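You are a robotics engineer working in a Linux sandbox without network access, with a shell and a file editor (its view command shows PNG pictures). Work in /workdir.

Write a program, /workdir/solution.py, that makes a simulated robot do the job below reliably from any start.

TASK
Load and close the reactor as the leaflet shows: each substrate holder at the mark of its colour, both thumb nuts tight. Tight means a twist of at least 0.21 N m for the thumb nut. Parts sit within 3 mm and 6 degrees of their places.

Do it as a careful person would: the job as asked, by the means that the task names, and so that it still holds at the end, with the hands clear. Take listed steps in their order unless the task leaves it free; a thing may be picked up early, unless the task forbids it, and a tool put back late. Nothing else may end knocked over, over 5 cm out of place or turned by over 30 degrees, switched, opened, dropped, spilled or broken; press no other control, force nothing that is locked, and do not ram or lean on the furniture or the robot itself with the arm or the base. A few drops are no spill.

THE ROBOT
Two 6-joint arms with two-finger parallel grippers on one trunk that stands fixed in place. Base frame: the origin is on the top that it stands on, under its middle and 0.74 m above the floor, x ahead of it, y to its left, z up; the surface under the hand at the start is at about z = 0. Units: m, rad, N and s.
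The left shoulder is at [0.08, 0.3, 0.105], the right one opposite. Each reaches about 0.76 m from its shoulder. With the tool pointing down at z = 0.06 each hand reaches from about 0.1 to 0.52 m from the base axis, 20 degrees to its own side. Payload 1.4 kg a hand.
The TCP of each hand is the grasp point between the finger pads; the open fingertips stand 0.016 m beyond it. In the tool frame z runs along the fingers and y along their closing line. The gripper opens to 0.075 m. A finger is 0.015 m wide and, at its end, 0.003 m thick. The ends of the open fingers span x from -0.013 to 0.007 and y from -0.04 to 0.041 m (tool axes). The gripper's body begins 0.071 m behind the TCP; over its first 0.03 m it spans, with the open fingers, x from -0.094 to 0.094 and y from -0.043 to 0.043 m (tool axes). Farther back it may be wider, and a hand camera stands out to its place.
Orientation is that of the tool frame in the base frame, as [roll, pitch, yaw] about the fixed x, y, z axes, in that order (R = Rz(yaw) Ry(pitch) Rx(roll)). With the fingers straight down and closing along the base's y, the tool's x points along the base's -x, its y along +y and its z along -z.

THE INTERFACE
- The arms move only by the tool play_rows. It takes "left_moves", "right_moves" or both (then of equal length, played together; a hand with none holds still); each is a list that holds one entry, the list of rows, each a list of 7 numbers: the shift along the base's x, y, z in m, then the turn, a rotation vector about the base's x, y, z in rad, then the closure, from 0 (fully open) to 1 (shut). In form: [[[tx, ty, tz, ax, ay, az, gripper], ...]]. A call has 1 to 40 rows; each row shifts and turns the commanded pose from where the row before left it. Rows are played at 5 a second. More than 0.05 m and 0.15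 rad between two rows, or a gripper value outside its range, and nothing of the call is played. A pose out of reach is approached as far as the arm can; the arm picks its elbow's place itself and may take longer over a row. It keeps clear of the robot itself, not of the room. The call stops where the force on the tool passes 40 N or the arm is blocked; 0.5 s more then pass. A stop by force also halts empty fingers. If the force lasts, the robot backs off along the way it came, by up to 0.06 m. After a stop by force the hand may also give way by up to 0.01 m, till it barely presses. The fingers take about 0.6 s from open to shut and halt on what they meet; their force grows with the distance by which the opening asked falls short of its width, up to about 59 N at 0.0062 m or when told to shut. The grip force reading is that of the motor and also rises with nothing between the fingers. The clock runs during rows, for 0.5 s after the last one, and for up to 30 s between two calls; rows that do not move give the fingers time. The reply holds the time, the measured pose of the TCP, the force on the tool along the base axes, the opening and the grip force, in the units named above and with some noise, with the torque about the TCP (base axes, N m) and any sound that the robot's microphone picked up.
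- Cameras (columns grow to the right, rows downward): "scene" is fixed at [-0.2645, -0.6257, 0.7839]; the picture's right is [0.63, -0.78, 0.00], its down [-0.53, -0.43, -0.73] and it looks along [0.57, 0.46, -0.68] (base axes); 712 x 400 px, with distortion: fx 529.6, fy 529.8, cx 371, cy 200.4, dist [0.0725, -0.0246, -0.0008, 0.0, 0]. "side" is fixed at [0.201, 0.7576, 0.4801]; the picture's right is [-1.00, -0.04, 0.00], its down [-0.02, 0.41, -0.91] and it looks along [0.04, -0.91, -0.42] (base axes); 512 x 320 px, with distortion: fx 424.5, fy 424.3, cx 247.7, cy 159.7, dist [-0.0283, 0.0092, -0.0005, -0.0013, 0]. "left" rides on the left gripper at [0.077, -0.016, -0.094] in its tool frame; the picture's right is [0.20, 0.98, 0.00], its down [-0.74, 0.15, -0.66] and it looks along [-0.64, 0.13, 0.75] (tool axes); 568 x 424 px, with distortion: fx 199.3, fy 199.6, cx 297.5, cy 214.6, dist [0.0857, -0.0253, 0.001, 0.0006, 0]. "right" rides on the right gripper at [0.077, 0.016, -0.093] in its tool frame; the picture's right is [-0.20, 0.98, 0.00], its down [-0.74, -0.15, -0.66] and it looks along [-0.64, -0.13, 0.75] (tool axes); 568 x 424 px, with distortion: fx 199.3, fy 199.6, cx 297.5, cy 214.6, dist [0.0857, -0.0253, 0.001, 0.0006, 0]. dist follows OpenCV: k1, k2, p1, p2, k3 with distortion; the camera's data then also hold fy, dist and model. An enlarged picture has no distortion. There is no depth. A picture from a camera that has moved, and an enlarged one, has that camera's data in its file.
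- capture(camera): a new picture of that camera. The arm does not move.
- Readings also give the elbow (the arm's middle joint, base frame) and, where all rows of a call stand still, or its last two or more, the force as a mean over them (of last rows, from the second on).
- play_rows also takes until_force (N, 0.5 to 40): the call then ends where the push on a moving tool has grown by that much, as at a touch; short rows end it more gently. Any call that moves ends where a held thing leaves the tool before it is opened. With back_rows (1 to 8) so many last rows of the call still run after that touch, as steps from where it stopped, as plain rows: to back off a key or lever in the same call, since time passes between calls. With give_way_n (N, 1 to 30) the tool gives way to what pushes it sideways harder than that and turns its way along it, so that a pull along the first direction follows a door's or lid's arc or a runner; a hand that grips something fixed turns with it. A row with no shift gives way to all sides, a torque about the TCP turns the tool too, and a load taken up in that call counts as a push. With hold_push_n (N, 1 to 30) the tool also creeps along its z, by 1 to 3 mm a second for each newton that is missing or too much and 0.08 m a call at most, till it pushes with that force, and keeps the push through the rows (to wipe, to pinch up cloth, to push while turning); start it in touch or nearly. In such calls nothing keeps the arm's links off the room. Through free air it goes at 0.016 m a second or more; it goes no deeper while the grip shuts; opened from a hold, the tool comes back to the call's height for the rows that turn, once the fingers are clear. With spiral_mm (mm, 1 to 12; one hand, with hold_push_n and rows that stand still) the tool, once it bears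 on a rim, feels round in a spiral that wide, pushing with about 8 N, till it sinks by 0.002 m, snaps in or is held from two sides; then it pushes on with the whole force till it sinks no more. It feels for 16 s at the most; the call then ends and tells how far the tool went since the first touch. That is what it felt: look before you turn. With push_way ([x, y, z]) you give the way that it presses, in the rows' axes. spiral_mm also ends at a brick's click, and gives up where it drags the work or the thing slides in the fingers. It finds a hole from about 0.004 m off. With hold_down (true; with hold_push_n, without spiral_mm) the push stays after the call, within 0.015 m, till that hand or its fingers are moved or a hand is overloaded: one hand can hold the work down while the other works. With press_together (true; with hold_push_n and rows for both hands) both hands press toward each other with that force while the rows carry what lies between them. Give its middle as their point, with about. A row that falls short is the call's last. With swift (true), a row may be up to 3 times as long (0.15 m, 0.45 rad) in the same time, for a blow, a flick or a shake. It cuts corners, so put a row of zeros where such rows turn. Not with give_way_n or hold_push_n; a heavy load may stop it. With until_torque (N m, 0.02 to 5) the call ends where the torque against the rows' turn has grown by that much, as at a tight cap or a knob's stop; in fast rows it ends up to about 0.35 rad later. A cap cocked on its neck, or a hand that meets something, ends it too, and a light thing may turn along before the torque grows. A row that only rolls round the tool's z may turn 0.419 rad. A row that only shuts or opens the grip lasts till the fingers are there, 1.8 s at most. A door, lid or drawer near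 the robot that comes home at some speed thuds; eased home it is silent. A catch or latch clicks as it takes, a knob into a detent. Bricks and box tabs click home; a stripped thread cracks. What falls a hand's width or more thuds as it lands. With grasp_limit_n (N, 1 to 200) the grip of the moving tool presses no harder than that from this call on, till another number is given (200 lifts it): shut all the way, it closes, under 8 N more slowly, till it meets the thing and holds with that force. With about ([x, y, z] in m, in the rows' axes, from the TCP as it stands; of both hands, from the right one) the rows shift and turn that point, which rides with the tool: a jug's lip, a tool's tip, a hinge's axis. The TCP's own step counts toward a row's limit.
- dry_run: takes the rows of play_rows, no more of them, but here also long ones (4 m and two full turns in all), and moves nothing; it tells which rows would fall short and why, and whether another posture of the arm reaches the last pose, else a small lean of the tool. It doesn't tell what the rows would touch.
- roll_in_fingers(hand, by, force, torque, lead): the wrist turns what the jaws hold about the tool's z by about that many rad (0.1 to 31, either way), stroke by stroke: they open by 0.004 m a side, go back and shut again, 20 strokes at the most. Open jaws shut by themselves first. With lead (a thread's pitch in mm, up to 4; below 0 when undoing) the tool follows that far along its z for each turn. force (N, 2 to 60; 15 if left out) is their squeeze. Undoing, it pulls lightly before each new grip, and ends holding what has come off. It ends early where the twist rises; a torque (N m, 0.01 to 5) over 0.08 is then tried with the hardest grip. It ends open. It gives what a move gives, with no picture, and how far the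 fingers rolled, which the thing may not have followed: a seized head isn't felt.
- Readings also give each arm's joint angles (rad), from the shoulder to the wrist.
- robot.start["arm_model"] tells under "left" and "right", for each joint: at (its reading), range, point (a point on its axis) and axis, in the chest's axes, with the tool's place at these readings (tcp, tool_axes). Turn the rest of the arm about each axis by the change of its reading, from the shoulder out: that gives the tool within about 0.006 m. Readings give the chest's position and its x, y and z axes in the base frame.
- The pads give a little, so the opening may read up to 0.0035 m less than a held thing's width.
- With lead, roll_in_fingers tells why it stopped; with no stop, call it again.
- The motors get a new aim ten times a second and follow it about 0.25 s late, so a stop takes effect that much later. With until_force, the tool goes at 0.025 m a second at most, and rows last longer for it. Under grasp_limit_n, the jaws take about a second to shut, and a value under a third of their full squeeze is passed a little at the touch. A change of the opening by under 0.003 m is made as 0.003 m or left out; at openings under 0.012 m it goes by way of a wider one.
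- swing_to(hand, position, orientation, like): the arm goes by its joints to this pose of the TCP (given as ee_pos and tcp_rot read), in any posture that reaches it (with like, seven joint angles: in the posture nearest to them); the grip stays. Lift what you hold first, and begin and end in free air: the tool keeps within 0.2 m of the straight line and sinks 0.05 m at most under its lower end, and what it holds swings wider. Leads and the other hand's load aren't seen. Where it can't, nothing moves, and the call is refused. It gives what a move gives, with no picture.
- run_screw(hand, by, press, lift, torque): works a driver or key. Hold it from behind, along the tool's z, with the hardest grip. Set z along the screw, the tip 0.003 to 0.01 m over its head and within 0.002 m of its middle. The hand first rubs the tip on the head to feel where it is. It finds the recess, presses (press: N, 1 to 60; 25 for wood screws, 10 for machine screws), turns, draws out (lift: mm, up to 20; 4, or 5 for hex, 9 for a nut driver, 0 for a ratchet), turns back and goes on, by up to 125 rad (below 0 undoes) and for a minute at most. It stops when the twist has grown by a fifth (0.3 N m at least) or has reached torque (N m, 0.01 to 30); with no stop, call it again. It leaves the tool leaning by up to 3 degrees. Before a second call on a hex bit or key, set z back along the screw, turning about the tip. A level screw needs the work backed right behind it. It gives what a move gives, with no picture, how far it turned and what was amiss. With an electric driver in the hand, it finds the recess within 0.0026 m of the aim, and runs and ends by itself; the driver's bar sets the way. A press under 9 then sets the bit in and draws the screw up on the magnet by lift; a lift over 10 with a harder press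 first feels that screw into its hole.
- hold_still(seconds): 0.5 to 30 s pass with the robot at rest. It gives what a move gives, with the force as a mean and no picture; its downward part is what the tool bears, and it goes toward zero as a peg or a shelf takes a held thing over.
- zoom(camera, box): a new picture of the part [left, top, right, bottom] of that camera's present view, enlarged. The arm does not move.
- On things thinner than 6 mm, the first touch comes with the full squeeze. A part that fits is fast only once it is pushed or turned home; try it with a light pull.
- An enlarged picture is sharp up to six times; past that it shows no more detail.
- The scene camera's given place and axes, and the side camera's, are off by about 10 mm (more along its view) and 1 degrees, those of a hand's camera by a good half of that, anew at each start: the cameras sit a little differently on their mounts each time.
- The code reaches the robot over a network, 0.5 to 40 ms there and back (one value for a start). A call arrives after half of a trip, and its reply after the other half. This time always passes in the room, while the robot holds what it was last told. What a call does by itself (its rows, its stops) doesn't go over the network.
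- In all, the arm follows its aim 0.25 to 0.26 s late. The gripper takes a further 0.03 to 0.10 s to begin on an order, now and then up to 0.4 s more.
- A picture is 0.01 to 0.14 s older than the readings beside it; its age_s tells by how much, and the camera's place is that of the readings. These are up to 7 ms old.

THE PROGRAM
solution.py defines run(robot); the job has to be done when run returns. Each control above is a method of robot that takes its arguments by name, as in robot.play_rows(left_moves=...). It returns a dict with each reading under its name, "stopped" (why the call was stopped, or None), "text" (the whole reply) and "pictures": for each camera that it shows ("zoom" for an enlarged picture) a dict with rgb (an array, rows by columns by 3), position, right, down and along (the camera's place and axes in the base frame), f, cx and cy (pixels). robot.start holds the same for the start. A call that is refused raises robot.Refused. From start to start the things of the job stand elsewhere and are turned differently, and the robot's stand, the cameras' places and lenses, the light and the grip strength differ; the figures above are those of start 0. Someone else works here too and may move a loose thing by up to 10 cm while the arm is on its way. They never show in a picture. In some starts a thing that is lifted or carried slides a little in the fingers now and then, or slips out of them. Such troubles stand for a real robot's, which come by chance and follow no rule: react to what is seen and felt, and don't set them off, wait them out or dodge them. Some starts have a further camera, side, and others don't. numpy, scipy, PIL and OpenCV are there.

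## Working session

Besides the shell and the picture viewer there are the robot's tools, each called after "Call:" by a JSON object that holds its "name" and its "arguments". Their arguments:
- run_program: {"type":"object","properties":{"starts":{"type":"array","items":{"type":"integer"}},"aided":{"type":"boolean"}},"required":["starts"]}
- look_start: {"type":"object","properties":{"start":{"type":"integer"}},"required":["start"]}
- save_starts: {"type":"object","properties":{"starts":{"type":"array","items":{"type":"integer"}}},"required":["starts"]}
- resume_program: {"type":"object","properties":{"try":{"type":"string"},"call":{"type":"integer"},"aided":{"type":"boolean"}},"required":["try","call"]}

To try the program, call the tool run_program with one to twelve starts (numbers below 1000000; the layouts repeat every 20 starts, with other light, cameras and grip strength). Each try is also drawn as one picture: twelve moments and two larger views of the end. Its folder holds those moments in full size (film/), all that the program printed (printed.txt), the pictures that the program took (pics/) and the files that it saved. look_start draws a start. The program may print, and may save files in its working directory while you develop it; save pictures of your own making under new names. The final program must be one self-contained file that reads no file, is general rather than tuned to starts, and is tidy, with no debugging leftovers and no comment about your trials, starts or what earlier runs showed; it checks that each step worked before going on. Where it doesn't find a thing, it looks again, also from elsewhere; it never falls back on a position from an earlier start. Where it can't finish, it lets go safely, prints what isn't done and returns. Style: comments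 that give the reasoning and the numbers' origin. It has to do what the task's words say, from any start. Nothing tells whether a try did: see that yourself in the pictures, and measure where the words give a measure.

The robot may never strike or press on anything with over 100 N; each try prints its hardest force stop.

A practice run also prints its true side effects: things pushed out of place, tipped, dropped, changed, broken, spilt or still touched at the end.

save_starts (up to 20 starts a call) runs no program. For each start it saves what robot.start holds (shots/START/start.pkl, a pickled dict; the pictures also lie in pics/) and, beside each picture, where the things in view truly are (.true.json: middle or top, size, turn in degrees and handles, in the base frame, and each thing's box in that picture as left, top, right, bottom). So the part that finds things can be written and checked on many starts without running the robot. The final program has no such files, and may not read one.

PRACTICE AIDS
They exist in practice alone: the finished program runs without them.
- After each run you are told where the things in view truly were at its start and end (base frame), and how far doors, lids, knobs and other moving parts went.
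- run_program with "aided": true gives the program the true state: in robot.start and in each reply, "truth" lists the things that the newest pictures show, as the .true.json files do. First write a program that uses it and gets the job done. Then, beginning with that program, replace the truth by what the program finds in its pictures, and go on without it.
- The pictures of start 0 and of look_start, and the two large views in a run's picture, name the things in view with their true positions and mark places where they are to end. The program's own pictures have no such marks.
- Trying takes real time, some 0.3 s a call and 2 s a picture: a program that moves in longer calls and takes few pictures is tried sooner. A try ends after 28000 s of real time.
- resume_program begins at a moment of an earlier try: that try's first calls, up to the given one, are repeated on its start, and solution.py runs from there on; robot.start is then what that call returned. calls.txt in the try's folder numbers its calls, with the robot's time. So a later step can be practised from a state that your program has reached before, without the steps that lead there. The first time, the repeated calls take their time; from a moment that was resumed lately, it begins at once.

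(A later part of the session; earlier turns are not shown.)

```bash
cd /workdir && ls && wc -l src/*.py
```

```text
__pycache__
build.sh
dev
lay.py
mont.py
pics
runs
shots
solution.py
src
start0
    14 src/00_head.py
    28 src/05_dbg.py
    90 src/10_geom.py
   121 src/20_shape.py
    82 src/25_models.py
   205 src/30_fit.py
   357 src/40_arm.py
    96 src/45_room.py
    74 src/50_see.py
   143 src/55_recognise.py
   172 src/60_survey.py
   164 src/65_stock.py
   143 src/68_plan.py
   325 src/70_handle.py
    82 src/75_nuts.py
   146 src/80_job.py
  2242 total
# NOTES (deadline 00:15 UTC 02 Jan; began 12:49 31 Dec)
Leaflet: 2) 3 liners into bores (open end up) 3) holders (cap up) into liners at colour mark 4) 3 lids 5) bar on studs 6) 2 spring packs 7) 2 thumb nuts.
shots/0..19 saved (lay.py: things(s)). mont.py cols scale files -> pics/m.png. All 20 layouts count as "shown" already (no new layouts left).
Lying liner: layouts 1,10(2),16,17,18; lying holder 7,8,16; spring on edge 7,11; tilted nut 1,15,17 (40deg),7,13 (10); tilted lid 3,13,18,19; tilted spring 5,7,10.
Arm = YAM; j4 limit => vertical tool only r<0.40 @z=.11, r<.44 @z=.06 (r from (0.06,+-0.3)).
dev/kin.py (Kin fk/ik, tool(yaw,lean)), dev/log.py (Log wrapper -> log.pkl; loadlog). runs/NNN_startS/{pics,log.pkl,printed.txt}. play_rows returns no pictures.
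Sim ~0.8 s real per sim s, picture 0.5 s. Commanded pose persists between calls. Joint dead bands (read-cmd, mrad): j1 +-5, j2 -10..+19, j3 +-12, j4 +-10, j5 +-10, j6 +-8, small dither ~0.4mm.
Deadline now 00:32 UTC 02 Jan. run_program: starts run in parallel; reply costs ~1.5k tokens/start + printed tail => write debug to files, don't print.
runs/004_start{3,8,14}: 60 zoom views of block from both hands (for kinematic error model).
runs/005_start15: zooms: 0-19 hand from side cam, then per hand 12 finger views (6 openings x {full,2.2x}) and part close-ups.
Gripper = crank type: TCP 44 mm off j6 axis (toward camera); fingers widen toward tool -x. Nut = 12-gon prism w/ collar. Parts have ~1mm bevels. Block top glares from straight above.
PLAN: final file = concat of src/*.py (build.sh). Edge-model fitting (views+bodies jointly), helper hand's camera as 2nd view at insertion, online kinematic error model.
Error model (found): joint offsets sd 30 mrad (j4-6 up to 90), cam mount 5mm/7mrad, base 8mm/8mrad, little sag; rest <1.5mm. Single block view has ~4 mrad (about block) + 1mm depth noise. cx,cy are from pixel corner (-0.5).
Block (mm): plate 240x100x10; body 220x70.4, top z 56.2; bores x=0,+-56 r18.35; studs x=+-98 r4 top 116; marks x+-14, y -24..-35 (blue x=-56, orange, green +56 in starts seen).
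src/10_geom,20_shape,30_fit written (View, Body, fit, support). dev/dv.py = dev helpers (draw, show, zooms, shape_ba).
```

```bash
cd /workdir && cat src/00_head.py src/05_dbg.py src/10_geom.py src/20_shape.py src/25_models.py
```

```text
"""Load and close the reactor: liners, substrate holders, lids, clamp bar, spring packs, thumb nuts.

The arms are soft and their readings are off by degrees, while the fits leave about a millimetre.
So everything is measured with the hand cameras, by fitting the parts' known shapes to edges:

1. Each hand looks at the block from many postures, which gives its place and the arm's errors.
2. The table is surveyed for the parts, and for what has to be kept clear of.
3. Each part is inspected, picked up and brought over its place. There the camera shows both the
   block and the part in the fingers, and the part is lined up, lowered and pressed home.
4. The nuts are turned stroke by stroke until the twist shows that they are tight.

Every step is checked. After a mishap the robot frees its hands, looks again and goes on from there.
"""

import pickle, time  #DBG
_dbg_file = [None]  #DBG
_clock = [0, 0]  #DBG
def dbg(*words):  #DBG
    import numpy  #DBG
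    numpy.set_printoptions(precision=2, suppress=True, linewidth=220)  #DBG
    if _dbg_file[0] is None: return  #DBG
    print(f'[{_clock[0]} {_clock[1]:.0f}s]', *[f'{w:.4g}' if isinstance(w, float) else w for w in words], file=_dbg_file[0], flush=True)  #DBG
def keep(name, thing):  #DBG
    if _dbg_file[0] is not None:  #DBG
        with open('kept.pkl', 'ab') as f: pickle.dump((name, _clock[0], thing), f)  #DBG
class Log:  #DBG
    def __init__(s, robot):  #DBG
        s._r = robot; s.start = robot.start; s.Refused = robot.Refused; s._f = open('log.pkl', 'wb'); s._n = 0  #DBG
        _dbg_file[0] = open('dbg.txt', 'w'); s.truth = robot.start.get('truth'); s._put('start', {}, robot.start)  #DBG
    def _put(s, name, kw, r):  #DBG
        d = dict(r); d['pictures'] = {c: {k: v for k, v in p.items() if k != 'rgb'} for c, p in r.get('pictures', {}).items()}  #DBG
        _clock[:] = s._n, r.get('time', _clock[1]); s.last = r  #DBG
        if r.get('truth'): s.truth = r['truth']  #DBG
        pickle.dump((s._n, name, kw, d, time.time()), s._f); s._f.flush(); s._n += 1  #DBG
        extra = [x for x in r['text'].split('\n') if x and not x.startswith(('left_', 'right_', 'time:', 'chest ')) and 'allow a turn' not in x]  #DBG
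        if name not in ('zoom', 'capture') and (extra or r.get('stopped')): dbg('REPLY', name, r.get('stopped'), extra)  #DBG
    def __getattr__(s, name):  #DBG
        def f(**kw):  #DBG
            r = getattr(s._r, name)(**kw); s._put(name, kw, r); return r  #DBG
        return f  #DBG
def snapshot(w):  #DBG
    keep('state', dict(arms=[{k: getattr(a, k) for k in ('errors', 'mount', 'command', 'joints', 'closure', 'opening', 'grip', 'trim', 'drift', 'table')} | {'held': w.parts.index(a.held) if a.held else None} for a in w.arms], block=w.block.frame, colours=w.colours, heaps=w.heaps, boards=[(b.shape.corners.max(0), b.frame) for b in w.boards], parts=[(p.kind.name, p.frame, p.colour, p.place) for p in w.parts]))  #DBG
import collections
import contextlib
import functools
import itertools
import math

import cv2
import numpy as np
from scipy.spatial import ConvexHull, cKDTree

MM = 0.001
DEG = math.pi / 180
EX, EY, UP = np.eye(3)
CHANCE = np.random.default_rng(0)  # views and detours are found by sampling


# ---------------------------------------------------------------------------------------------
# Rigid motions
# ---------------------------------------------------------------------------------------------

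def rot(vector):
    """Rotation matrix of a rotation vector."""
    return cv2.Rodrigues(np.asarray(vector, float))[0]


def rotvec(matrix):
    """Rotation vector of a rotation matrix (OpenCV rounds very small turns to zero)."""
    sine = 0.5 * np.array([matrix[2, 1] - matrix[1, 2], matrix[0, 2] - matrix[2, 0],
                           matrix[1, 0] - matrix[0, 1]])
    if np.trace(matrix) > 2.9999:
        return sine
    return cv2.Rodrigues(np.ascontiguousarray(matrix))[0].ravel()


def norm(vector):
    return float(np.linalg.norm(vector))


def unit(vectors):
    return vectors / np.maximum(np.linalg.norm(vectors, axis=-1, keepdims=True), 1e-12)


def wrap(angle):
    return (angle + math.pi) % (2 * math.pi) - math.pi


def heading(vector):
    return math.atan2(vector[1], vector[0])


def angle_between(a, b):
    return math.acos(np.clip(unit(a) @ unit(b), -1, 1))


def turn_onto(a, b):
    """The shortest rotation that takes direction a to direction b."""
    axis = np.cross(a, b)
    if norm(axis) < 1e-9:
        axis = np.cross(a, [0.6, 0.8, 0.01])
    return rot(unit(axis) * angle_between(a, b))


def pose(rotation=np.eye(3), at=(0, 0, 0)):
    frame = np.eye(4)
    frame[:3, :3], frame[:3, 3] = rotation, at
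    return frame


def inverse(frame):
    return pose(frame[:3, :3].T, -frame[:3, 3] @ frame[:3, :3])


def apply(frame, points):
    return np.asarray(points) @ frame[:3, :3].T + frame[:3, 3]


def shifted(frame, shift):
    return pose(frame[:3, :3], frame[:3, 3] + shift)


def moved(frame, step):
    """The frame shifted by step[:3] and turned by step[3:] about its own origin (base axes)."""
    return pose(rot(step[3:]) @ frame[:3, :3], frame[:3, 3] + step[:3])


def step_between(a, b):
    """The step that moves frame a to frame b."""
    return np.concatenate([b[:3, 3] - a[:3, 3], rotvec(b[:3, :3] @ a[:3, :3].T)])


# ---------------------------------------------------------------------------------------------
# Shapes: the edges that a camera can see, and convex solids for hiding and collision tests
# ---------------------------------------------------------------------------------------------

class Solid:
    """A convex solid, kept as the planes that bound it."""

    def __init__(self, corners):
        self.corners = np.asarray(corners, float)
        planes = np.unique(ConvexHull(self.corners).equations.round(6), axis=0)
        self.normals, self.offsets = planes[:, :3], planes[:, 3]
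        self.middle = (self.corners.min(0) + self.corners.max(0)) / 2
        self.radius = np.linalg.norm(self.corners - self.middle, axis=1).max()

    def distance(self, points):
        """A lower bound of each point's distance; below zero inside."""
        return (points @ self.normals.T + self.offsets).max(1)

    def skin(self, spacing):
        """Points that cover the surface."""
        ticks = [np.linspace(low, high, math.ceil((high - low) / spacing) + 1)
                 for low, high in zip(self.corners.min(0), self.corners.max(0))]
        grid = np.stack(np.meshgrid(*ticks), -1).reshape(-1, 3)
        heights = grid @ self.normals.T + self.offsets
        onto = grid - heights.max(1, keepdims=True) * self.normals[heights.argmax(1)]
        near = (np.abs(heights.max(1)) < spacing / 2) & (self.distance(onto) < 0.2 * MM)
        return np.vstack([onto[near], self.corners])

    def hides(self, eye, points, grow):
        """Which lines of sight pass through the solid, grown by that much?"""
        sight = points - eye
        off_line = np.linalg.norm(np.cross(unit(sight), self.middle - eye), axis=1)
        near = off_line < self.radius + 2 * abs(grow)
        if near.any():
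            start = self.normals @ eye + self.offsets - grow
            rate = sight[near] @ self.normals.T + 1e-15
            cut = -start / rate
            enter = np.where(rate < 0, cut, 0).max(1)
            leave = np.where(rate > 0, cut, 1).min(1)
            near[near] = np.maximum(enter, 0) < np.minimum(leave, 1)
        return near


class Shape:
    """Points on edges, each with its direction, the normals of the two faces that meet there
    and the weight that it has where both faces show (on the outline it weighs 1).
    The builders take millimetres."""

    def __init__(self, spacing):
        self.spacing = spacing
        self.edges = np.zeros((0, 13))
        self.solids = []
        self.mouth = None

    def skin(self):
        return np.vstack([solid.skin(np.clip(solid.radius / 8, 2.5 * MM, 5 * MM)) for solid in self.solids])

    def corners(self):
        return np.vstack([solid.corners for solid in self.solids])

    def edge(self, a, b, normal_1, normal_2, crease):
        count = max(1, round(norm(b - a) / self.spacing))
        points = a + np.outer((np.arange(count) + 0.5) / count, b - a)
        rest = np.concatenate([unit(b - a), normal_1, normal_2, [crease]])
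        self.edges = np.vstack([self.edges, np.hstack([points * MM, np.tile(rest, (count, 1))])])

    def loft(self, rings, creases, upright_crease):
        """Edges of the surface through level rings. They run up the outside and down a hole;
        level faces adjoin the first and the last one."""
        rings = np.asarray(rings, float)
        onward = np.roll(rings, -1, axis=1)
        faces = unit(np.cross(onward[:-1] - rings[:-1], rings[1:] - rings[:-1]))
        level = np.tile(UP * np.sign(rings[-1, 0, 2] - rings[0, 0, 2]), (1, rings.shape[1], 1))
        faces = np.concatenate([-level, faces, level])
        for i, j in np.ndindex(rings.shape[:2]):
            if creases[i] is not None:
                self.edge(rings[i, j], onward[i, j], faces[i, j], faces[i + 1, j], creases[i])
            if i and upright_crease is not None:
                self.edge(rings[i - 1, j], rings[i, j], faces[i, j - 1], faces[i, j], upright_crease)

    @staticmethod
    def ring(radius, z, x, sides):
        angles = (np.arange(sides) + 0.5) * 2 * math.pi / sides
        return np.c_[x + radius * np.cos(angles), radius * np.sin(angles), np.full(sides, z)]

    def drum(self, radius, low, high, x=0.0, bevel=0.0, sides=48, crease=1.0):
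        if bevel:
            profile = [(radius - bevel, low), (radius, low + bevel),
                       (radius, high - bevel), (radius - bevel, high)]
            creases = [0, 0.3, 0.3, 0]
        else:
            profile, creases = [(radius, low), (radius, high)], [crease, crease]
        self.loft([self.ring(r, z, x, sides) for r, z in profile], creases, 0)
        corners = [self.ring(r, z, x, min(sides, 16)) for r, z in profile]
        self.solids.append(Solid(np.vstack(corners) * MM))
        return self

    def box(self, half_x, half_y, low, high, crease=1.0):
        rings = [[(i * half_x, j * half_y, z) for i, j in ((1, 1), (-1, 1), (-1, -1), (1, -1))]
                 for z in (low, high)]
        self.loft(rings, [crease, crease], crease / 3)
        self.solids.append(Solid(np.vstack(rings) * MM))
        return self

    def outline(self, corners, normal):
        """A closed figure on a flat face."""
        corners = np.asarray(corners, float)
        for a, b in zip(corners, np.roll(corners, -1, axis=0)):
            self.edge(a, b, normal, normal, 1.0)
        return self

    def hole(self, radius, z, facing=1, x=0.0):
        return self.outline(self.ring(radius, z, x, 48 if radius > 8 else 24), UP * facing)

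    def well(self, radius, floor, mouth):
        self.mouth = np.array([radius, floor, mouth]) * MM
        return self.hole(radius, floor).hole(radius, mouth)


# All sizes were measured with the hand cameras. The block's frame lies on the table under its
# middle, with x through the bores and the colour marks on its -y side.
BLOCK_TOP = 56.2 * MM
STUD_TOP = 116 * MM
BORES = (-56 * MM, 0.0, 56 * MM)
STUDS = (-98 * MM, 98 * MM)
MARK_Y = -29.5 * MM
BOARD_TOP = 8 * MM
RISER_TOP = 20 * MM  # two strips of wood hold the bar off its board
COLOURS = ('blue', 'orange', 'green')


def block_shape():
    top = BLOCK_TOP / MM
    shape = Shape(3).box(120, 50, 0, 10.2, crease=0.3).box(110.1, 35.2, 10.2, top)
    for x in np.array(BORES) / MM:
        shape.hole(18.35, top, x=x)
        shape.outline([(x - 14, -35.2, top), (x + 14, -35.2, top), (x + 14, -24, top),
                       (x - 14, -24, top)], UP)
    for x in np.array(STUDS) / MM:
        shape.drum(4, top - 0.8, STUD_TOP / MM, x, bevel=0.8, sides=24)
    return shape


BLOCK = block_shape()
FLIP = pose(rot(EX * math.pi))


class Kind:
    """A kind of part. Its frame lies in its middle, with z pointing up once it is in the reactor.
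    In mm: its width between the fingers; how far these reach down it; and the height of its
    underside as it begins to enter, and when it is home. It can be held at so many turns about z,
    and goes in with either of so many ends up. Its weight (N) is given where it bends the arm."""

    def __init__(self, name, shape, width, bite, entry, seat, turns=36, ends=1, weight=0.0):
        self.name, self.shape, self.turns = name, shape, np.arange(turns) * 2 * math.pi / turns
        self.ends, self.weight = [np.eye(4), FLIP][:ends], weight
        self.width, self.bite, self.entry, self.seat = np.array([width, bite, entry, seat]) * MM
        self.half = shape.corners[:, 2].max()

    def fills(self, opening):
        """Whether shut fingers that read this opening can be holding such a part (the pads give)."""
        return abs(opening + 1 * MM - self.width) < 3 * MM


LINER = Kind('liner', Shape(2.5).drum(18.12, -26, 26, bevel=1.2).well(14.08, -22, 24.8), 36, 12, 56.2, 20)
HOLDER = Kind('holder', Shape(2).drum(12.82, -30, -22.8, bevel=0.8).drum(11.8, 14.1, 30, bevel=0.8), 24, 9, 72, 24)
LID = Kind('lid', Shape(2.5).drum(22.12, -12.5, 12.5, bevel=0.9).hole(19, -12.5, facing=-1), 44, 14, 72, 65)
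BAR = Kind('clamp bar', Shape(3).box(113.8, 16.9, -3.3, 3.3).hole(5.1, 3.5, x=-98).hole(5.1, 3.5, x=98),
           34, 5.5, 116, 90, turns=2, weight=4.2)
SPRING = Kind('spring pack', Shape(1.5).drum(11.08, -6, 6, crease=0.3).hole(5.6, 6).hole(5.6, -6, facing=-1),
              22, 9, 116, 97, ends=2)
NUT = Kind('thumb nut', Shape(1.5).drum(16.15, -4, 8.5, sides=12).drum(9, -8.5, -4).hole(4.35, 8.5)
           .hole(4.35, -8.5, facing=-1), 31, 11, 116, 114.4, turns=12)
NUT_DOWN = 109 * MM  # a nut is put on its stud's tip, and from there screwed down onto the spring pack
# The leaflet's steps in their order: a kind of part, and its place along the block.
LEAFLET = [*itertools.product((LINER, HOLDER, LID), BORES), (BAR, 0.0), *itertools.product((SPRING, NUT), STUDS)]

FULL_OPENING = 75 * MM
FINGERTIP = 16 * MM
# Sections of a finger from its root to its tip, in mm and tool axes:
# z, least x, most x, and how far its inner and outer faces lie beyond half the opening.
FINGER = ((-46, -60.6, 7, 3.1, 22.2), (-11, -28.9, 7, 0.8, 7.65), (16, -5, 7, 0, 2.85))


@functools.lru_cache(maxsize=64)
def hand_shape(opening):
    """The fingers' outline, and solids for the fingers, their wings and the rail."""
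    shape, half = Shape(1.5), opening / MM / 2
    boxes = [((-90, 8), (-55, 55), (-90, -52))]
    for side in (1, -1):
        rings = []
        for z, back, front, inner, outer in FINGER:
            low, high = sorted((side * (half + inner), side * (half + outer)))
            rings.append([(front, high, z), (back, high, z), (back, low, z), (front, low, z)])
        shape.loft(rings, [None, 0, 0], 0)
        shape.solids += [Solid(np.vstack(pair) * MM) for pair in zip(rings, rings[1:])]
        boxes.append(((-94, 8), (side * (half + 3), side * (half + 27)), (-72, -45)))
    shape.solids += [Solid(np.array(list(itertools.product(*box))) * MM) for box in boxes]
    return shape
```

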